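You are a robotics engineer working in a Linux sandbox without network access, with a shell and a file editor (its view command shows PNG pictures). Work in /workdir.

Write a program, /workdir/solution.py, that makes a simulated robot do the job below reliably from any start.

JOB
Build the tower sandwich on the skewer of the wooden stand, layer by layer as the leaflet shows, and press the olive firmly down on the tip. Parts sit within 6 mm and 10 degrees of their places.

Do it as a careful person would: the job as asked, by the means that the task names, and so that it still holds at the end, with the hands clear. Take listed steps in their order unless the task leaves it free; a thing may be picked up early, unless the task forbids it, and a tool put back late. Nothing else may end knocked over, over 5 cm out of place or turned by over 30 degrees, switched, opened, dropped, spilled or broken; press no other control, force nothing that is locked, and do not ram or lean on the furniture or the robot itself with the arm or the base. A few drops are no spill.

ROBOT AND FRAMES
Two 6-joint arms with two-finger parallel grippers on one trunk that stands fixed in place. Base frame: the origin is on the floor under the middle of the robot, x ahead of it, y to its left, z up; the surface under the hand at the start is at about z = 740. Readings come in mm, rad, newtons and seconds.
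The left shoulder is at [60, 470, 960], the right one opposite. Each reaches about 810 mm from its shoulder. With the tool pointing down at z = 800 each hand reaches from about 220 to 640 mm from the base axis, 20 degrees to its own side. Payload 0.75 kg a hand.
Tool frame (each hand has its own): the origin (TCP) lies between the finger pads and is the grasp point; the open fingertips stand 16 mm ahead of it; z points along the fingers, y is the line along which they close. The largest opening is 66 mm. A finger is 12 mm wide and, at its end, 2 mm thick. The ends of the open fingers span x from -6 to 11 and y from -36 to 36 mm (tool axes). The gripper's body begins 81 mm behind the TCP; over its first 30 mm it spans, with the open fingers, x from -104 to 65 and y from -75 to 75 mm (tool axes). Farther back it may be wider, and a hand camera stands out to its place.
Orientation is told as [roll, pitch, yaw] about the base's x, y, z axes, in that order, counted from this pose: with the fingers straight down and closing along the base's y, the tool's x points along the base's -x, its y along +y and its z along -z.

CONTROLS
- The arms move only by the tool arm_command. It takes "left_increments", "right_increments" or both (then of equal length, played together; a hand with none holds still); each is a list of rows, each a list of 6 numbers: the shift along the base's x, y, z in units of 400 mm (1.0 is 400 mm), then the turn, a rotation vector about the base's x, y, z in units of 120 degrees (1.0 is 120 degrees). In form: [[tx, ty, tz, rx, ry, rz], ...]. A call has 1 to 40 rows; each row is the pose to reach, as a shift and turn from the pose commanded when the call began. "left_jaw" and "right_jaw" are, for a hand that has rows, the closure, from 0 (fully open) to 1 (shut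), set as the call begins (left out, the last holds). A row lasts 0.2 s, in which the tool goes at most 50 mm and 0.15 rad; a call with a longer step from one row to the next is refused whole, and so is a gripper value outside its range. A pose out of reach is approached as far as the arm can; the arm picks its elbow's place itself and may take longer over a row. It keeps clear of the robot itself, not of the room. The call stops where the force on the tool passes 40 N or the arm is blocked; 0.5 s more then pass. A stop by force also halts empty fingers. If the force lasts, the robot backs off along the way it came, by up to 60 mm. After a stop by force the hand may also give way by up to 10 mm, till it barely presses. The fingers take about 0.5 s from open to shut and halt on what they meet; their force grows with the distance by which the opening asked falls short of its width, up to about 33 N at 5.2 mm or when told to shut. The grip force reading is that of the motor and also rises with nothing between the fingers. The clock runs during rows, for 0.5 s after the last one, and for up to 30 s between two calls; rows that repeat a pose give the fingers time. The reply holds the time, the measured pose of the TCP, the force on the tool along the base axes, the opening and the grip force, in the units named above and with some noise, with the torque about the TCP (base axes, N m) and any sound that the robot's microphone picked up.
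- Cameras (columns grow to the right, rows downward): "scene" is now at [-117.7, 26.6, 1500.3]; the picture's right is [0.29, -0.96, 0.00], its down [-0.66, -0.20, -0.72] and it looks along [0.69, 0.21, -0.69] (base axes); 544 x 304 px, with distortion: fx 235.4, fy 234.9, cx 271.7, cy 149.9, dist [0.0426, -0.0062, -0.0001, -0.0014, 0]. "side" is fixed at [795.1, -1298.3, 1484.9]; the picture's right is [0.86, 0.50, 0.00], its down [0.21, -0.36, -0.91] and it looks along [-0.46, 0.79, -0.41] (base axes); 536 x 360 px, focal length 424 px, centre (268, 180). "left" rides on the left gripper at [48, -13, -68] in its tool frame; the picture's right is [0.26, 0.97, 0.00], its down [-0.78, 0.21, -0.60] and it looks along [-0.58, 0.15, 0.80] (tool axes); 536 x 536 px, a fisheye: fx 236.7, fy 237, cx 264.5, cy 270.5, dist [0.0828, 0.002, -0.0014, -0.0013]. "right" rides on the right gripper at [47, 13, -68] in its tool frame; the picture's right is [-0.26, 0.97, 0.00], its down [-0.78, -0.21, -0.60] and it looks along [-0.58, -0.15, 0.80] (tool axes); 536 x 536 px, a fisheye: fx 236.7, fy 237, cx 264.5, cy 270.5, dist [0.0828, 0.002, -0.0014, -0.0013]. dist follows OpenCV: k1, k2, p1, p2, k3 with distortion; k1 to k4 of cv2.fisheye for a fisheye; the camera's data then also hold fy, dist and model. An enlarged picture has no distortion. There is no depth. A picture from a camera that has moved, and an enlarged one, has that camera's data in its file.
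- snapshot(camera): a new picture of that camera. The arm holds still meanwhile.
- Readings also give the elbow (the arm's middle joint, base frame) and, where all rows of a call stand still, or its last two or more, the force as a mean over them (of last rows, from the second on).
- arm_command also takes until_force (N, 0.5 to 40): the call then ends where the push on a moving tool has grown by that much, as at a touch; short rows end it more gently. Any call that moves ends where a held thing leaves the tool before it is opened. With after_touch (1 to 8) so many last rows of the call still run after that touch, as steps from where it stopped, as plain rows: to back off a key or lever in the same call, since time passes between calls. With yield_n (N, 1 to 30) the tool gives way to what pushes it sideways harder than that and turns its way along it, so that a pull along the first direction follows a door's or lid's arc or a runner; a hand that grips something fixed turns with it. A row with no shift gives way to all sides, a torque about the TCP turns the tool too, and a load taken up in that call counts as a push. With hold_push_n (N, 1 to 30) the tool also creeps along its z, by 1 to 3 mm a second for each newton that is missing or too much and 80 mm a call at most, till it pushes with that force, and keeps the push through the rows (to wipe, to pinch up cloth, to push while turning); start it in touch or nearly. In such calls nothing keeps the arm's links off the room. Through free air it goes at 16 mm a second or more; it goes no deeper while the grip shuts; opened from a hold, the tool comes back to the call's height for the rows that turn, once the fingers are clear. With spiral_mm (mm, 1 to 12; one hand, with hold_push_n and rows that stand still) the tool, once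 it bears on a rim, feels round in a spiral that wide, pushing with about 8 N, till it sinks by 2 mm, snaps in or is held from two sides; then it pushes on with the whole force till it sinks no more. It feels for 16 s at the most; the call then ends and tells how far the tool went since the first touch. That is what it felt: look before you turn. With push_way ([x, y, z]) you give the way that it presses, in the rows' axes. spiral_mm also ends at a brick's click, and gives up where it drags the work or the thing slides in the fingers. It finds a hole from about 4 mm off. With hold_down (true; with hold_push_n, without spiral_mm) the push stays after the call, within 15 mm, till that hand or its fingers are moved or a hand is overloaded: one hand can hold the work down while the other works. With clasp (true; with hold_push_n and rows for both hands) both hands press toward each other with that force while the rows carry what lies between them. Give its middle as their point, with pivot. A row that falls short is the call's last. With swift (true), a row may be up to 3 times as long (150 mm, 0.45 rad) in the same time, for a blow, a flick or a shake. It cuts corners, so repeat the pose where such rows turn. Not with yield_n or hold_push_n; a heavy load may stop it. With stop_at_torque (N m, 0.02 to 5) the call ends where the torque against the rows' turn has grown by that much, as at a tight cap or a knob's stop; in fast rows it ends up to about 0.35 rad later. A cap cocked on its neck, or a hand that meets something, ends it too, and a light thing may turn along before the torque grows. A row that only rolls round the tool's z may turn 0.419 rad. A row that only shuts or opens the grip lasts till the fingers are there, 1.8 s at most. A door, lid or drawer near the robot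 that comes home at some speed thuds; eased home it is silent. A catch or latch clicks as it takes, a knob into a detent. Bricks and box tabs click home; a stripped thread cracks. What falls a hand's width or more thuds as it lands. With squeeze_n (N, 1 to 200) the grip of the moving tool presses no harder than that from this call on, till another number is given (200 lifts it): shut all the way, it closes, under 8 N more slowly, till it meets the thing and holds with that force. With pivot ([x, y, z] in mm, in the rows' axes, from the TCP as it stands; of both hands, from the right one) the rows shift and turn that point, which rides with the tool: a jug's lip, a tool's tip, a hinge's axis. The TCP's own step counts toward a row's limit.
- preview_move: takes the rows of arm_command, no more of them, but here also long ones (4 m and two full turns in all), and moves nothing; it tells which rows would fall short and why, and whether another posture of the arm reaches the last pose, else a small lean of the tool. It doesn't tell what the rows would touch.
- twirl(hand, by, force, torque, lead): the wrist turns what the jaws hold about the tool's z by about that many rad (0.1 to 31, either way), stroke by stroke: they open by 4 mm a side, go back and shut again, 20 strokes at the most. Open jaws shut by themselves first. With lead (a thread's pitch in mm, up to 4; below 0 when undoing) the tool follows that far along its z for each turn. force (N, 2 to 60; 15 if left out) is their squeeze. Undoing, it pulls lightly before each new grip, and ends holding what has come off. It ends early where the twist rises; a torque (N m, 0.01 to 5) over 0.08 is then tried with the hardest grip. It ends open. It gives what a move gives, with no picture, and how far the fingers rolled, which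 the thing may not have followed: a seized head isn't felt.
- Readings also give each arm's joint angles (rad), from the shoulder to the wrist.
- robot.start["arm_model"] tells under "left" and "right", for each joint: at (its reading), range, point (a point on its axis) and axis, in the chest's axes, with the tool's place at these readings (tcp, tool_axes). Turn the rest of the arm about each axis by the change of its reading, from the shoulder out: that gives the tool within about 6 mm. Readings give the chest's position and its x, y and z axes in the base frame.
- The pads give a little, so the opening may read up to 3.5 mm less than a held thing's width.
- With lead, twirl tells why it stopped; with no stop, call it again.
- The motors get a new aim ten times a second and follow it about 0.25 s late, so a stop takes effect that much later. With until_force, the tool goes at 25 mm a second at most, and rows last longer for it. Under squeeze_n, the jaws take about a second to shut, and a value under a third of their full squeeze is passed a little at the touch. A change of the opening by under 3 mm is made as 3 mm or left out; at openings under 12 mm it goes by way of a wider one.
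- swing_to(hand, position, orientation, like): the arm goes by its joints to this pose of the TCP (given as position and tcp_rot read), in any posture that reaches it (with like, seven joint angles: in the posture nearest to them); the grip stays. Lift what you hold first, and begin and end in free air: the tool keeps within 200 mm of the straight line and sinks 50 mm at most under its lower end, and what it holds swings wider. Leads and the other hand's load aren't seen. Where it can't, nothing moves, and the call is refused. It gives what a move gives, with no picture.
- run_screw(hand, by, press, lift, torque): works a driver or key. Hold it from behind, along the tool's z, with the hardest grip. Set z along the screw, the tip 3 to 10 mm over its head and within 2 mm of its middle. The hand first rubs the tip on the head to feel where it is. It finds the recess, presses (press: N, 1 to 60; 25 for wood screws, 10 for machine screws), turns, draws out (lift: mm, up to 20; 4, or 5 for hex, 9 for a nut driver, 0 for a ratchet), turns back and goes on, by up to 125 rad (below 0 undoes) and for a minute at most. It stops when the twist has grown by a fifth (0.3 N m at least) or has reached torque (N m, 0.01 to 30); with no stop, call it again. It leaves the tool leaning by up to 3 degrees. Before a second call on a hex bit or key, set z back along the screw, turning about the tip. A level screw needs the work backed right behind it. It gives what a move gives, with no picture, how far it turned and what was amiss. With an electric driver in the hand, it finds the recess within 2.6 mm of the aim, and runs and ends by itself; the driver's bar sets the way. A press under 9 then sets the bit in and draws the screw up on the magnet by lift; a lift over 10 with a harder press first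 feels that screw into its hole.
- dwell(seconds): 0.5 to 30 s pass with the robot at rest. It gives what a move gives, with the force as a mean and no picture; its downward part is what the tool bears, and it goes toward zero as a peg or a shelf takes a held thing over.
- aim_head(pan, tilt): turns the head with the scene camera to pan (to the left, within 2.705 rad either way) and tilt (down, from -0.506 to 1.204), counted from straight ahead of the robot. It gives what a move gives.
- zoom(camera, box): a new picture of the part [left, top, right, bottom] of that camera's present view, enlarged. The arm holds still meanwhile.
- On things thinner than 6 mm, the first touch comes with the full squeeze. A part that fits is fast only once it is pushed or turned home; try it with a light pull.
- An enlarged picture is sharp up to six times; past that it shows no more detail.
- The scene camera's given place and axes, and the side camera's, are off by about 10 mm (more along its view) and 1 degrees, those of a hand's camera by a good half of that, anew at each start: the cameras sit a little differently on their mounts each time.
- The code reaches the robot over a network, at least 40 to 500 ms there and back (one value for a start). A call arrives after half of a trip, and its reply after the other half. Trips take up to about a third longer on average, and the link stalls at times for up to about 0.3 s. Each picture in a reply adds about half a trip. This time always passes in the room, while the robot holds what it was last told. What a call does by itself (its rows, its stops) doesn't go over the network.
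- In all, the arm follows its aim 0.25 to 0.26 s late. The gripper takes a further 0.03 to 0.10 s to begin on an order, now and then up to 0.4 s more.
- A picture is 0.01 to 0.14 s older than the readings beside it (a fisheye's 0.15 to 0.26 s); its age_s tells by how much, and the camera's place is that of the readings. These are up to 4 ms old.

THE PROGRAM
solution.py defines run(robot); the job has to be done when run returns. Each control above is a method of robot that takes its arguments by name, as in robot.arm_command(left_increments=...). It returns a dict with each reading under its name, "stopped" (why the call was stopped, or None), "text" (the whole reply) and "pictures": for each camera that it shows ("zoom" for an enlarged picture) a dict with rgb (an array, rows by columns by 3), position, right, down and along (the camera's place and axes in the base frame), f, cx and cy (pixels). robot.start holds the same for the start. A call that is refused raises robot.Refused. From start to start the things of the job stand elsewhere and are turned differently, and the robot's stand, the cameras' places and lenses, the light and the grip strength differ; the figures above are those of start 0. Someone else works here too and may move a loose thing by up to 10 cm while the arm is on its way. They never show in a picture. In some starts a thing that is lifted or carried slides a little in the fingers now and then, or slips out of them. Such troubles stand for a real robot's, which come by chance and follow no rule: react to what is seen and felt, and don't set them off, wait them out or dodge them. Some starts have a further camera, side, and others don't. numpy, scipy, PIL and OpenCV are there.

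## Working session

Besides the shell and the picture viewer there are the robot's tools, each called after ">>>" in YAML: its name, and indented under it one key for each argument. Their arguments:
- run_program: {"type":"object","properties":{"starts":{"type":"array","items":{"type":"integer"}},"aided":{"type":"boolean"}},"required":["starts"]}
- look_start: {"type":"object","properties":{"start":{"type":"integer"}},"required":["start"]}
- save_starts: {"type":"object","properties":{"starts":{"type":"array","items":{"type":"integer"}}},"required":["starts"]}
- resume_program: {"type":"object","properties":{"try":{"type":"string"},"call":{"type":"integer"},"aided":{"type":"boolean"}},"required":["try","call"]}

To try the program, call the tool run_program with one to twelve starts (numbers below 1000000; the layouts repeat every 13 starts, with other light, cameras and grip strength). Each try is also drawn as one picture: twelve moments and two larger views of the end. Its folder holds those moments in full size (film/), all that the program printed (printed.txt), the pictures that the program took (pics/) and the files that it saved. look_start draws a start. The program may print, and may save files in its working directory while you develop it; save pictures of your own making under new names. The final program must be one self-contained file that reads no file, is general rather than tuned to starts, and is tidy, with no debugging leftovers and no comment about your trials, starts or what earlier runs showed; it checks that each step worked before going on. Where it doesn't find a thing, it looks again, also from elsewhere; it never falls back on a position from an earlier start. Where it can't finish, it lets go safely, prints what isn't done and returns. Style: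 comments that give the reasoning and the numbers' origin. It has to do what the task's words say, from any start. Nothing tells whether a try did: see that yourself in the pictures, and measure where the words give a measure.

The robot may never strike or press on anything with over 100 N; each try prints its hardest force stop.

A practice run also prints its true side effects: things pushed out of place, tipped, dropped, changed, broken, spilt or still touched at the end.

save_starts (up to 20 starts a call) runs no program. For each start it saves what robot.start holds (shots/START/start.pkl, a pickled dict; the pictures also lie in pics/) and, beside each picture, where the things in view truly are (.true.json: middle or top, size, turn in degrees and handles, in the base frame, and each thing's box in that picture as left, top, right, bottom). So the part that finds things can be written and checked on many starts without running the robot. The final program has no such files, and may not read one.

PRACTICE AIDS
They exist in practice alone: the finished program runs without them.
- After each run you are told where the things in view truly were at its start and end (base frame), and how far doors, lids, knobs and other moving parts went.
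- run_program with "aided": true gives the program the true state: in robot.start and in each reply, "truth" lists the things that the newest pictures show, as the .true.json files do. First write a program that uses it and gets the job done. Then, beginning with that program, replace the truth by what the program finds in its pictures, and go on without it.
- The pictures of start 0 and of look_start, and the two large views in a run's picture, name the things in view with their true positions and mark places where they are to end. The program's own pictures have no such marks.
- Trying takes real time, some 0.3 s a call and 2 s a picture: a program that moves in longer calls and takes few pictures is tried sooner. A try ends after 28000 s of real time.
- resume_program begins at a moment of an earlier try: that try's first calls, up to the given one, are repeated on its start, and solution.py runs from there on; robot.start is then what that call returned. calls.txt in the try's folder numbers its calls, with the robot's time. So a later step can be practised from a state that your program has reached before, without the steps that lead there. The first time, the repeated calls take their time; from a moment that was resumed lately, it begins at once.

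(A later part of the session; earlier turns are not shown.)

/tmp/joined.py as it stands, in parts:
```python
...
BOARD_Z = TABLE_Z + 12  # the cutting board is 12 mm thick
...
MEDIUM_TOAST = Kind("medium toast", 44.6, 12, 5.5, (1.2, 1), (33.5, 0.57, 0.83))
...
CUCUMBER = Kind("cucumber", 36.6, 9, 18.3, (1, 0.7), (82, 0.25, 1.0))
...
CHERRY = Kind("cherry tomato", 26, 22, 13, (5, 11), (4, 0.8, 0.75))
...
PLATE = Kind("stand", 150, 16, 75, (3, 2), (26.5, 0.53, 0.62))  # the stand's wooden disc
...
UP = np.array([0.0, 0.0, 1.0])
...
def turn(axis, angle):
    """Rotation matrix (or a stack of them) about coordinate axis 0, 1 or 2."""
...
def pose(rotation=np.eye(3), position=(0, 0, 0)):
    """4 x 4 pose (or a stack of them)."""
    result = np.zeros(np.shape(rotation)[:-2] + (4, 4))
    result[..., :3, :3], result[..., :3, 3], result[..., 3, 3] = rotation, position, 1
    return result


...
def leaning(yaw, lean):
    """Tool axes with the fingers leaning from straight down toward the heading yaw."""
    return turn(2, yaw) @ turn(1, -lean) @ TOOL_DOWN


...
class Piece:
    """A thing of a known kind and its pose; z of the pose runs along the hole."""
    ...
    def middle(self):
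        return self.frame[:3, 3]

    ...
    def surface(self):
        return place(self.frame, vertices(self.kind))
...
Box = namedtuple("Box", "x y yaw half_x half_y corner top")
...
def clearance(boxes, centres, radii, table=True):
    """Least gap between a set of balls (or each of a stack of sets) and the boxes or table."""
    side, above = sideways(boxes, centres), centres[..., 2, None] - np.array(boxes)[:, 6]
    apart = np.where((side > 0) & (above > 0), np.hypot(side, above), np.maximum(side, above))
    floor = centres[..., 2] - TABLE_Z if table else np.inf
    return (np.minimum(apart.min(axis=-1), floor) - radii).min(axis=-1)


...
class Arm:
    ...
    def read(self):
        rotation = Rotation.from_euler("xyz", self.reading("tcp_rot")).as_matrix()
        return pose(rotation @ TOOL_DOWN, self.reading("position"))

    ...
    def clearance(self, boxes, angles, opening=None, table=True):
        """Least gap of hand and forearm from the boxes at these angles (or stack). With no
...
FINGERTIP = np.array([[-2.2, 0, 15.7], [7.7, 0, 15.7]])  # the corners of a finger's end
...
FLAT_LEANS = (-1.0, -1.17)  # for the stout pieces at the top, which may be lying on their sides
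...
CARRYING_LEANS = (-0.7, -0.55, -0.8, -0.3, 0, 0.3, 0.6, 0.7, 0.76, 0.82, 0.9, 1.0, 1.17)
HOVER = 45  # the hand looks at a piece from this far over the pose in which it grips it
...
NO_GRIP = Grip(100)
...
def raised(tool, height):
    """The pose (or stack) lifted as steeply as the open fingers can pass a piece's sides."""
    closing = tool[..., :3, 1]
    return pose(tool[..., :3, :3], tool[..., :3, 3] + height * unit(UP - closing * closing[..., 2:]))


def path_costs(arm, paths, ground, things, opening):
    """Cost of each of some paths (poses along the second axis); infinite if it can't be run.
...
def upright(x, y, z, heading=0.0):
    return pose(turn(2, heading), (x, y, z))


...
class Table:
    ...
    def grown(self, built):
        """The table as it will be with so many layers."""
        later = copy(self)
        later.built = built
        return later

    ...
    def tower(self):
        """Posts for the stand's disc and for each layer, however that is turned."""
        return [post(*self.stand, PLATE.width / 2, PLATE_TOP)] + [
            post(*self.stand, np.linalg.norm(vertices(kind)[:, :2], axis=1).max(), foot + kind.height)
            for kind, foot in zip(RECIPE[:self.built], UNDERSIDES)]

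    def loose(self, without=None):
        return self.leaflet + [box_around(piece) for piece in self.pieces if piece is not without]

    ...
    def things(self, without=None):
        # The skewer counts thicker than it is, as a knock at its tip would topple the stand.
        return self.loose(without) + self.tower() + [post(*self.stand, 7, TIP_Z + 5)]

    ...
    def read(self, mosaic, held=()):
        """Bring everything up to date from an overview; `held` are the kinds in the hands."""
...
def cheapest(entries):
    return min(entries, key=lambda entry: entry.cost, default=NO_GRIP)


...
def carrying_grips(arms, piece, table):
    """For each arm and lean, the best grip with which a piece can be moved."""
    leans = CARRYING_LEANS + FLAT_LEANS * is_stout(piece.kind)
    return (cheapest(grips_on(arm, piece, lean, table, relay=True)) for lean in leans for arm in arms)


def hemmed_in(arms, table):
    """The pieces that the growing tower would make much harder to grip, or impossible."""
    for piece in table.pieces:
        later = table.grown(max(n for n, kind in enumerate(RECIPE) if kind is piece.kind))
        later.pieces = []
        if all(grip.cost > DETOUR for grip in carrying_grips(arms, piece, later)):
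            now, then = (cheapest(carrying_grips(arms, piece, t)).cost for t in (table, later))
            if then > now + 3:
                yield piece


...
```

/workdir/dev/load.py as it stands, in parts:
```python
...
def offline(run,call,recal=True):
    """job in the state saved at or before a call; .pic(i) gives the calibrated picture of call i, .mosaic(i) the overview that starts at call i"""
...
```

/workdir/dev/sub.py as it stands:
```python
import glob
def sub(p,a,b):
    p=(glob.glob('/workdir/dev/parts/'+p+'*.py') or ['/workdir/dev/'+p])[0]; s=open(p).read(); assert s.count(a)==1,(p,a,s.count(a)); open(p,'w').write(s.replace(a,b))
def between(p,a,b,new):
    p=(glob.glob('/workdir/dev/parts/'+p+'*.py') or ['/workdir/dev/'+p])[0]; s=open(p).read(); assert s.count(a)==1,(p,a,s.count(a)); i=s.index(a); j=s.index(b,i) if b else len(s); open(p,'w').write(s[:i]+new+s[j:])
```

View /workdir/dev/out/m.png

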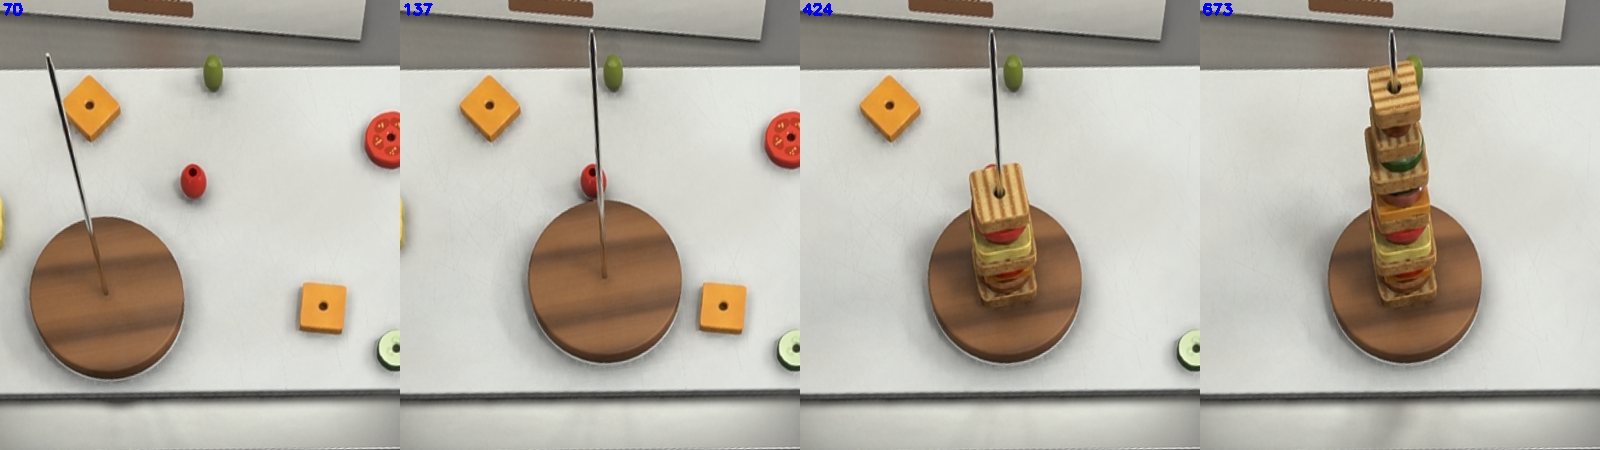

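```bash
cd /workdir; cat > dev/t68.py <<'EOF'
# displacements: stand jumps and pieces that were found anew
import glob,re,numpy as np
for f in sorted(glob.glob('/workdir/runs/0[23]*/log.txt')):
    L=open(f).read().split('\n'); last=None; out=[]; built=0; n=0
    for i,l in enumerate(L):
        m=re.match(r'\s*(\d+) table (\d+) \[\s*([-\d.]+)\s+([-\d.]+)\s*\]',l)
        if m:
            p=np.array([float(m[3]),float(m[4])]); n+=1; built=int(m[2])
            if last is not None and np.linalg.norm(p-last)>(35 if n<=2 else 4): out.append('stand@%s(L%d) %s'%(m[1],built,np.round(p-last)))
            last=p
        m=re.match(r'\s*(\d+)\s+found (.*) tilt',l)
        if m and n>=3: out.append('%s@%s(L%d)'%(m[2],m[1],built))
    if out: print(f.split('/')[3],'; '.join(out[:5]))
EOF
python3 dev/t68.py
```

```text
020_start11 cheddar at (400, -76, 756)@239(L2); cherry tomato at (451, -51, 763)@481(L9)
020_start2 cheddar at (345, -77, 756)@233(L2); cheddar at (348, -80, 756)@471(L9)
020_start4 frankfurter at (328, 172, 764)@139(L0); cherry tomato at (340, -33, 763)@705(L17)
020_start8 cheddar at (389, 225, 756)@454(L9); cherry tomato at (385, 193, 763)@732(L17)
021_start6 olive at (620, -11, 765)@608(L15)
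021_start9 cheddar at (475, -1, 756)@161(L0); tomato at (473, 1, 757)@283(L3); sausage at (473, -2, 757)@396(L6); tomato at (475, 1, 757)@449(L7); cheddar at (474, 2, 756)@533(L9)
022_start15 large toast at (391, 55, 778)@160(L0); chicken patty at (510, 125, 779)@212(L1); cheddar at (289, -47, 754)@263(L2); omelette at (445, 201, 758)@379(L5); tomato at (560, -152, 757)@460(L7)
022_start16 olive at (594, 46, 765)@194(L1); chicken patty at (579, 94, 759)@194(L1); cheddar at (443, -44, 756)@246(L2); cheddar at (374, -26, 756)@496(L9); frankfurter at (286, 287, 753)@694(L15)
022_start17 frankfurter at (325, 168, 760)@142(L0); large toast at (636, 165, 752)@293(L4); medium toast at (388, 209, 758)@434(L8); cheddar at (402, -25, 772)@484(L9); cucumber at (431, -243, 756)@564(L11)
022_start24 large toast at (496, 106, 758)@286(L4); large toast at (525, 150, 758)@310(L4); omelette at (489, 98, 768)@362(L5); cheddar at (669, -204, 744)@508(L9)
022_start26 olive at (638, 352, 765)@159(L0); tomato at (635, -291, 757)@281(L3); tomato at (392, -27, 757)@302(L3); large toast at (416, -25, 758)@366(L4); sausage at (498, -155, 762)@449(L6)
023_start27 olive at (591, 11, 765)@155(L0); olive at (524, 82, 765)@165(L0); olive at (523, 82, 765)@181(L0); olive at (521, 83, 765)@199(L0); frankfurter at (306, 301, 760)@215(L0)
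023_start28 olive at (532, -54, 765)@158(L0); olive at (532, -54, 765)@177(L0); olive at (532, -55, 765)@193(L0); frankfurter at (339, 145, 764)@213(L0); frankfurter at (340, 145, 764)@231(L0)
023_start30 olive at (552, 22, 765)@159(L0); olive at (549, 20, 765)@178(L0); olive at (549, 18, 765)@194(L0); frankfurter at (338, 170, 764)@204(L0); frankfurter at (338, 170, 764)@214(L0)
023_start32 olive at (619, -12, 765)@161(L0); olive at (617, -15, 765)@179(L0); olive at (616, -16, 765)@195(L0); frankfurter at (356, 342, 760)@211(L0); frankfurter at (359, 343, 760)@227(L0)
023_start34 olive at (566, -40, 765)@156(L0); olive at (567, -42, 765)@175(L0); olive at (568, -44, 765)@194(L0); frankfurter at (455, 311, 760)@210(L0); frankfurter at (455, 310, 760)@227(L0)
025_start41 cheddar at (348, -81, 756)@447(L9)
025_start44 stand@71(L0) [35.  2.]; tomato at (375, -1, 757)@258(L3); tomato at (372, 0, 757)@408(L7); cheddar at (403, 2, 756)@495(L9)
025_start49 cheddar at (356, 101, 756)@233(L2); tomato at (356, 102, 757)@286(L3); tomato at (356, 100, 757)@445(L7); sausage at (356, 102, 757)@560(L10)
025_start52 olive at (396, 125, 765)@159(L0); tomato at (396, -27, 757)@282(L3); sausage at (394, -26, 757)@396(L6); tomato at (395, -27, 757)@449(L7); cheddar at (394, -25, 756)@538(L9)
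026_start301 cheddar at (347, -80, 756)@448(L9)
026_start302 cheddar at (375, -23, 756)@222(L2); cheddar at (374, -24, 756)@466(L9)
026_start304 tomato at (376, 0, 756)@252(L3); tomato at (375, -1, 757)@402(L7); cheddar at (401, 1, 756)@488(L9)
026_start305 olive at (621, -11, 765)@609(L15)
027_start308 cheddar at (474, -0, 756)@157(L0); tomato at (473, 2, 756)@275(L3); sausage at (473, 1, 757)@400(L6); tomato at (473, 2, 757)@455(L7); cheddar at (473, 2, 756)@542(L9)
027_start309 cheddar at (356, 100, 756)@228(L2); tomato at (355, 100, 757)@283(L3); tomato at (357, 100, 757)@433(L7); sausage at (355, 98, 757)@546(L10)
027_start312 olive at (617, 24, 765)@153(L0); olive at (394, 126, 765)@183(L0); tomato at (443, -47, 757)@304(L3); sausage at (394, -26, 757)@423(L6); tomato at (396, -24, 757)@481(L7)
027_start315 cheddar at (374, -25, 756)@223(L2); cheddar at (373, -26, 756)@464(L9)
030_start317 tomato at (375, -1, 756)@252(L3); tomato at (375, 0, 756)@399(L7); cheddar at (401, 0, 756)@483(L9)
030_start318 olive at (621, -10, 765)@618(L15)
030_start319 cheddar at (350, -99, 756)@457(L9)
030_start321 cheddar at (477, -2, 756)@158(L0); tomato at (474, 2, 756)@277(L3); sausage at (474, 0, 757)@399(L6); tomato at (473, -1, 756)@453(L7); cheddar at (476, 1, 756)@540(L9)
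030_start328 cheddar at (375, -26, 756)@226(L2); cheddar at (375, -24, 756)@475(L9)
035_start316 olive at (337, 99, 765)@848(L18)
036_start403 stand@70(L0) [-38.   6.]; olive at (394, 125, 765)@174(L0); tomato at (396, -25, 757)@298(L3); sausage at (395, -25, 757)@418(L6); tomato at (398, -26, 757)@497(L7)
036_start404 stand@130(L0) [ 14. -96.]; cherry tomato at (491, 33, 763)@426(L9); cherry tomato at (491, 32, 763)@682(L17); cherry tomato at (493, 32, 766)@694(L17); cherry tomato at (492, 32, 763)@716(L17)
036_start408 tomato at (375, 1, 757)@260(L3); tomato at (373, 1, 757)@416(L7); cheddar at (398, -0, 756)@505(L9)
036_start412 cheddar at (477, -1, 756)@159(L0); tomato at (472, 1, 756)@283(L3); sausage at (475, 2, 757)@406(L6); tomato at (476, 0, 757)@459(L7); cheddar at (473, 0, 756)@548(L9)
036_start413 cheddar at (356, 100, 756)@224(L2); tomato at (356, 100, 757)@281(L3); tomato at (356, 101, 757)@435(L7); sausage at (357, 101, 757)@553(L10)
```

```bash
cd /workdir; cat > dev/t69.py <<'EOF'
# where round the disc can a piece not be gripped?
exec(open('/workdir/dev/load.py').read())
job=offline('036_start404',668); T=job.table; T.pieces=[]; T.leaflet=[]
for stand in ((393,22),(450,120),(510,100)):
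  T.stand=np.array(stand,float)
  for kind,n in ((CHERRY,0),(CHERRY,17),(CUCUMBER,0),(CUCUMBER,13),(MEDIUM_TOAST,12)):
    for g in (3,10,25):
        s=''
        for a in np.radians(np.arange(-180,180,20)):
            p=Piece(kind,upright(*(T.stand+(75+g+kind.width/2)*np.array([np.cos(a),np.sin(a)])),BOARD_Z+kind.height/2,a))
            best=100
            for gr in carrying_grips(job.arms,p,T.grown(n)):
                best=min(best,gr.cost)
                if best<4: break
            s+='X' if best>=100 else '.' if best<4 else str(min(int(best),9))
        print(stand,'%-14s'%kind.name,'%2d'%n,'gap %2d'%g,s,flush=True)
EOF
timeout 550 python3 dev/t69.py
```

```text
(393, 22) cherry tomato   0 gap  3 ........XX7.......
(393, 22) cherry tomato   0 gap 10 ........4X........
(393, 22) cherry tomato   0 gap 25 ..................
(393, 22) cherry tomato  17 gap  3 ........XX7.......
(393, 22) cherry tomato  17 gap 10 ........4X........
(393, 22) cherry tomato  17 gap 25 ..................
(393, 22) cucumber        0 gap  3 ........XX5.......
(393, 22) cucumber        0 gap 10 .........6........
(393, 22) cucumber        0 gap 25 ..................
(393, 22) cucumber       13 gap  3 ........XX5.......
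(393, 22) cucumber       13 gap 10 .........X........
(393, 22) cucumber       13 gap 25 ..................
(393, 22) medium toast   12 gap  3 .......4XXX.......
(393, 22) medium toast   12 gap 10 .......4XXX.......
(393, 22) medium toast   12 gap 25 ..................
(450, 120) cherry tomato   0 gap  3 ......5XXX........
(450, 120) cherry tomato   0 gap 10 .......XXX........
(450, 120) cherry tomato   0 gap 25 ..................
(450, 120) cherry tomato  17 gap  3 ......5XXX4.......
(450, 120) cherry tomato  17 gap 10 .......XXX........
(450, 120) cherry tomato  17 gap 25 ........5.........
(450, 120) cucumber        0 gap  3 .......XXX........
(450, 120) cucumber        0 gap 10 .......XX6........
(450, 120) cucumber        0 gap 25 ..................
(450, 120) cucumber       13 gap  3 .......XXX........
(450, 120) cucumber       13 gap 10 .......XXX........
(450, 120) cucumber       13 gap 25 ..................
(450, 120) medium toast   12 gap  3 ......XXXX........
(450, 120) medium toast   12 gap 10 ......XXXX........
(450, 120) medium toast   12 gap 25 ........X.........
(510, 100) cherry tomato   0 gap  3 ......XXXXXX......
(510, 100) cherry tomato   0 gap 10 ......4XXXX.......
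(510, 100) cherry tomato   0 gap 25 .......446........
(510, 100) cherry tomato  17 gap  3 ......XXXXXX......
(510, 100) cherry tomato  17 gap 10 ......4XXXX.......
(510, 100) cherry tomato  17 gap 25 .......4XX........
(510, 100) cucumber        0 gap  3 ......XXXXXX......
(510, 100) cucumber        0 gap 10 .......XXX7.......
(510, 100) cucumber        0 gap 25 .......846........
(510, 100) cucumber       13 gap  3 ......XXXXXX......
(510, 100) cucumber       13 gap 10 .......XXXX.......
(510, 100) cucumber       13 gap 25 .......9XX........
(510, 100) medium toast   12 gap  3 ......XXXXXX......
(510, 100) medium toast   12 gap 10 ......XXXXXX......
(510, 100) medium toast   12 gap 25 .......9XX........
```

```bash
cd /workdir; cp -r dev/parts dev/parts_c8b
cat > /tmp/e.py <<'EOF'
exec(open('/workdir/dev/sub.py').read())
sub('p9','''            if then > now + 3:
                yield piece
''','''            if then > min(now + 3, NO_GRIP.cost - 1):
                yield piece


# A way to push a piece aside: the tool's pose behind it, and the shift from there.
Shove = namedtuple("Shove", "cost piece arm tool shift")


def shoves_for(arms, piece, table):
    """Ways to push a piece away from the stand with the shut fingertips. Close behind the disc no
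    finger fits between the two, and no arm is long enough to grip from beyond."""
    away = piece.middle[:2] - table.stand
    if np.linalg.norm(away) > PLATE.width / 2 + piece.kind.width / 2 + 50:
        return
    floor, others = piece.surface[:, 2].min(), table.things(piece)
    ground = [table.board] + table.tower()
    # The fingers point at most square to the push, or they would ride up on the piece.
    leans, skews = (grid.ravel() for grid in np.meshgrid(CARRYING_LEANS + FLAT_LEANS[:1],
                                                         np.radians(np.arange(-90, 91, 15))))
    for slant in np.radians(np.arange(-75, 76, 15)):
        heading = np.arctan2(away[1], away[0]) + slant
        ahead = turn(2, heading)[:, 0]
        if clearance(others, piece.surface + 35 * ahead + 2 * UP, 0, table=False) < 1:
            continue
        axes = leaning(heading + skews + np.pi * (leans < 0), leans)
        behind = piece.middle + ahead * (((piece.surface - piece.middle) @ ahead).min() - 10)
        tips = axes @ FINGERTIP.T
        tools = pose(axes, np.c_[behind[:2] - tips.mean(axis=2)[:, :2], floor + 4 - tips[:, 2].min(axis=1)])
        down = np.stack([raised(tools, height) for height in (HOVER, 27, 12, 0)], axis=1)
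        along = np.stack([pose(position=ahead * length + UP * height) @ tools
                          for length, height in ((15, 0), (30, 0), (45, 0), (45, HOVER))], axis=1)
        for arm in arms:
            costs = (2 * slant ** 2 + skews ** 2 + path_costs(arm, down, ground, table.loose(), 1)
                     + path_costs(arm, along, ground, table.loose(piece), 1))
            yield Shove(costs.min(), piece, arm, tools[costs.argmin()], 45 * ahead)
''')
EOF
python3 /tmp/e.py; cat > dev/t70.py <<'EOF'
# where round the disc can a piece be shoved?
exec(open('/workdir/dev/load.py').read())
job=offline('036_start404',668); T=job.table; T.leaflet=[]; T.board=Box(500,90,0,200,438,0,BOARD_Z)
for stand in ((393,22),(450,120),(510,100)):
  T.stand=np.array(stand,float)
  for kind,n in ((CHERRY,0),(CHERRY,17),(CUCUMBER,13),(MEDIUM_TOAST,12)):
    for g in (0,10,25):
        s=''; t=time.time()
        for a in np.radians(np.arange(-60,61,20)):
            p=Piece(kind,upright(*(T.stand+(75+g+kind.width/2)*np.array([np.cos(a),np.sin(a)])),BOARD_Z+kind.height/2,a))
            T.pieces=[p]
            b=cheapest(shoves_for(job.arms,p,T.grown(n)))
            s+=' X      ' if b.cost>=100 else ' %s%4.0f/%-2.0f'%(b.arm.side[0],np.degrees(np.arctan2(b.shift[1],b.shift[0])-a),b.cost)
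        print(stand,'%-14s'%kind.name,'%2d'%n,'gap %2d'%g,s,'%.1f s'%((time.time()-t)/7),flush=True)
EOF
timeout 560 python3 dev/t70.py
```

```text
Traceback (most recent call last):
  File "/workdir/dev/t70.py", line 12, in <module>
    b=cheapest(shoves_for(job.arms,p,T.grown(n)))
  File "/tmp/joined.py", line 1578, in cheapest
    return min(entries, key=lambda entry: entry.cost, default=NO_GRIP)
  File "/tmp/joined.py", line 1632, in shoves_for
    + path_costs(arm, along, ground, table.loose(piece), 1))
      ~~~~~~~~~~^^^^^^^^^^^^^^^^^^^^^^^^^^^^^^^^^^^^^^^^^^^
  File "/tmp/joined.py", line 1388, in path_costs
    room = arm.clearance(things, angles[usable], opening, table=False).min(axis=1)
           ~~~~~~~~~~~~~^^^^^^^^^^^^^^^^^^^^^^^^^^^^^^^^^^^^^^^^^^^^^^
  File "/tmp/joined.py", line 844, in clearance
    return clearance(boxes, centres, np.r_[balls[:, 3], [45] * len(share)], table)
  File "/tmp/joined.py", line 706, in clearance
    side, above = sideways(boxes, centres), centres[..., 2, None] - np.array(boxes)[:, 6]
                  ~~~~~~~~^^^^^^^^^^^^^^^^
  File "/tmp/joined.py", line 697, in sideways
    x, y, yaw, half_x, half_y, corner, _ = np.array(boxes).T
    ^^^^^^^^^^^^^^^^^^^^^^^^^^^^^^^^^^^^
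ValueError: not enough values to unpack (expected 7, got 0)
```

```bash
cd /workdir && ls dev/parts && wc -l dev/parts/* && cat dev/parts/p9_plan*
```

```text
p0_head.py
p1_geom.py
p2_picture.py
p3_shapes.py
p4_arm.py
p5_calib.py
p6_table.py
p7_grips.py
p8_scene.py
p9_plan.py
pa_job.py
    48 dev/parts/p0_head.py
   130 dev/parts/p1_geom.py
   159 dev/parts/p2_picture.py
   330 dev/parts/p3_shapes.py
   341 dev/parts/p4_arm.py
   136 dev/parts/p5_calib.py
   189 dev/parts/p6_table.py
    90 dev/parts/p7_grips.py
   145 dev/parts/p8_scene.py
   148 dev/parts/p9_plan.py
   425 dev/parts/pa_job.py
  2141 total


# ---------------------------------------------------------------- planning

# Setting a piece down and taking it again is worth a skew of 0.2 rad or a gap of only 2 mm.
DETOUR = 6


def cheapest(entries):
    return min(entries, key=lambda entry: entry.cost, default=NO_GRIP)


def sighting_shift(arm, heading):
    """With the piece so far aside, the hand camera sees the tip past it and the fingers."""
    return turn(2, heading) @ np.array([60, 45 * arm.sign, 0])


def carrying_grips(arms, piece, table):
    """For each arm and lean, the best grip with which a piece can be moved."""
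    leans = CARRYING_LEANS + FLAT_LEANS * is_stout(piece.kind)
    return (cheapest(grips_on(arm, piece, lean, table, relay=True)) for lean in leans for arm in arms)


def hemmed_in(arms, table):
    """The pieces that the growing tower would make much harder to grip, or impossible."""
    for piece in table.pieces:
        later = table.grown(max(n for n, kind in enumerate(RECIPE) if kind is piece.kind))
        later.pieces = []
        if all(grip.cost > DETOUR for grip in carrying_grips(arms, piece, later)):
            now, then = (cheapest(carrying_grips(arms, piece, t)).cost for t in (table, later))
            if then > min(now + 3, NO_GRIP.cost - 1):
                yield piece


# A way to push a piece aside: the tool's pose behind it, and the shift from there.
Shove = namedtuple("Shove", "cost piece arm tool shift")


def shoves_for(arms, piece, table):
    """Ways to push a piece away from the stand with the shut fingertips. Close behind the disc no
    finger fits between the two, and no arm is long enough to grip from beyond."""
    away = piece.middle[:2] - table.stand
    if np.linalg.norm(away) > PLATE.width / 2 + piece.kind.width / 2 + 50:
        return
    floor, others = piece.surface[:, 2].min(), table.things(piece)
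    ground = [table.board] + table.tower()
    # The fingers point at most square to the push, or they would ride up on the piece.
    leans, skews = (grid.ravel() for grid in np.meshgrid(CARRYING_LEANS + FLAT_LEANS[:1],
                                                         np.radians(np.arange(-90, 91, 15))))
    for slant in np.radians(np.arange(-75, 76, 15)):
        heading = np.arctan2(away[1], away[0]) + slant
        ahead = turn(2, heading)[:, 0]
        if clearance(others, piece.surface + 35 * ahead + 2 * UP, 0, table=False) < 1:
            continue
        axes = leaning(heading + skews + np.pi * (leans < 0), leans)
        behind = piece.middle + ahead * (((piece.surface - piece.middle) @ ahead).min() - 10)
        tips = axes @ FINGERTIP.T
        tools = pose(axes, np.c_[behind[:2] - tips.mean(axis=2)[:, :2], floor + 4 - tips[:, 2].min(axis=1)])
        down = np.stack([raised(tools, height) for height in (HOVER, 27, 12, 0)], axis=1)
        along = np.stack([pose(position=ahead * length + UP * height) @ tools
                          for length, height in ((15, 0), (30, 0), (45, 0), (45, HOVER))], axis=1)
        for arm in arms:
            costs = (2 * slant ** 2 + skews ** 2 + path_costs(arm, down, ground, table.loose(), 1)
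                     + path_costs(arm, along, ground, table.loose(piece), 1))
            yield Shove(costs.min(), piece, arm, tools[costs.argmin()], 45 * ahead)


class Planner:
    """Plans the way of a piece onto the skewer, with the tower as it will be at that kind's turn."""

    def __init__(self, arms, table, kind):
        self.arms, self.kind, self.now = arms, kind, table
        self.table = table.grown(RECIPE.index(kind, table.built))

    def release_level(self, hand):
        """Height of the piece's middle when it is let go. The layers turn at the lightest touch, and
        the hand's height is only good to 4 mm, so piece and fingertips stay that far over them.
        The olive needs all the hold that the tip can give it."""
        fingertips, spare = place(hand, FINGERTIP)[:, 2].min(), 1 if self.kind is OLIVE else 4
        return UNDERSIDES[self.table.built] + spare + max(self.kind.height / 2, 2 - fingertips)

    def threading(self, arm, hand):
        """Cost and heading of the best way down the skewer, for a hand placed so on the piece."""
        table, kind = self.table, self.kind
        headings = np.radians(np.arange(-180, 180, 2.0))
        if is_square(kind):  # the leaflet shows the squares' sides in line
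            askew = (headings - table.grain + np.pi / 4) % (np.pi / 2) - np.pi / 4
            in_line = np.abs(askew) < 0.07  # 4 of the 10 degrees that are allowed
            headings, handicaps = headings[in_line], (askew[in_line] / 0.03) ** 2
        else:
            headings, handicaps = headings[::2], 0
        levels = np.linspace(TIP_Z + 22 + kind.height / 2, self.release_level(hand), 10)
        paths = pose(turn(2, headings[:, None] + 0 * levels), np.c_[[table.stand] * 10, levels]) @ hand
        aside = pose(paths[:, 0, :3, :3], paths[:, 0, :3, 3] + sighting_shift(arm, headings))
        paths = np.concatenate([aside[:, None], paths, paths[:, -1:] @ pose(position=-45 * UP)], axis=1)
        ground, things = [table.board] + table.tower(), table.loose() + [post(*table.stand, 2.5, TIP_Z)]
        costs = handicaps + path_costs(arm, paths, ground, things, opening_for(kind))
        return costs.min(), headings[np.argmin(costs)]

    @cached_property
    def ways(self):
        """The arms and leans with which the piece can be threaded, and their costs."""
        costs = {(arm, lean): self.threading(arm, hand_on(self.kind, lean))[0]
                 for arm in self.arms for lean in THREADING_LEANS + FLAT_LEANS * is_stout(self.kind)}
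        return {way: cost for way, cost in costs.items() if cost < np.inf}

    def staging(self, arm, hand, without=None):
        """Cost and pose of the best free spot on the board on which this hand can set the piece
        down level, and from which it can then be threaded."""
        kind, board, things = self.kind, self.table.board, self.table.things(without)
        ranked = sorted(self.ways, key=lambda way: -self.ways[way] - 4 * abs(way[1] - BEST_LEAN))
        takers = dict(ranked)  # each arm with its best lean
        xs, ys = np.arange(-board.half_x, board.half_x, 25) + board.x, np.arange(-300, 500, 25)
        spots = np.stack(np.meshgrid(xs, ys, [BOARD_Z + kind.height / 2]), -1).reshape(-1, 3)
        room = np.minimum(sideways(things, spots).min(axis=1), -sideways([board], spots)[:, 0] + 10)
        room -= 0.7 * kind.width
        headings = np.arange(36) * np.pi / 18
        # A square can be taken again by any of its sides, a round piece anyhow.
        alike = 9 if is_square(kind) else 1
        best = (np.inf, None)
        near = np.linalg.norm(spots[:, :2] - [400, self.table.stand[1]], axis=1)
        for index in [i for i in np.argsort(near - 6 * np.minimum(room, 25)) if room[i] > 6][:60]:
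            frames = pose(turn(2, headings), spots[index])
            costs = reach_costs(arm, kind, frames @ hand, [board], things)
            if costs.min() < best[0]:
                taking = np.min([reach_costs(taker, kind, frames @ hand_on(kind, lean), [board], things)
                                 for taker, lean in takers.items()] + [np.full(36, 100)], axis=0)
                costs += np.tile(taking.reshape(-1, alike).min(axis=0), 36 // alike)
                costs += max(25 - room[index], 0) / 10
                if costs.min() < best[0]:
                    best = (costs.min(), frames[np.argmin(costs)])
            if best[0] < 0.5:
                break
        return best

    def direct(self, pieces):
        """The best grip with which one of these pieces can be taken straight to the skewer."""
        return cheapest(grip._replace(cost=grip.cost + cost) for (arm, lean), cost in self.ways.items()
                        for piece in pieces for grip in grips_on(arm, piece, lean, self.now))

    def relay(self, pieces, best=NO_GRIP):
        """The best grip with which one of them can be moved to a better spot, if it beats `best`."""
        grips = [grip for piece in pieces for grip in carrying_grips(self.arms, piece, self.now)]
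        for grip in sorted(grips, key=lambda grip: grip.cost):
            if grip.cost + DETOUR < best.cost:
                cost = self.staging(grip.arm, hand_on(self.kind, grip.lean), grip.piece)[0]
                best = cheapest([best, grip._replace(cost=grip.cost + DETOUR + cost)])
        return best
```

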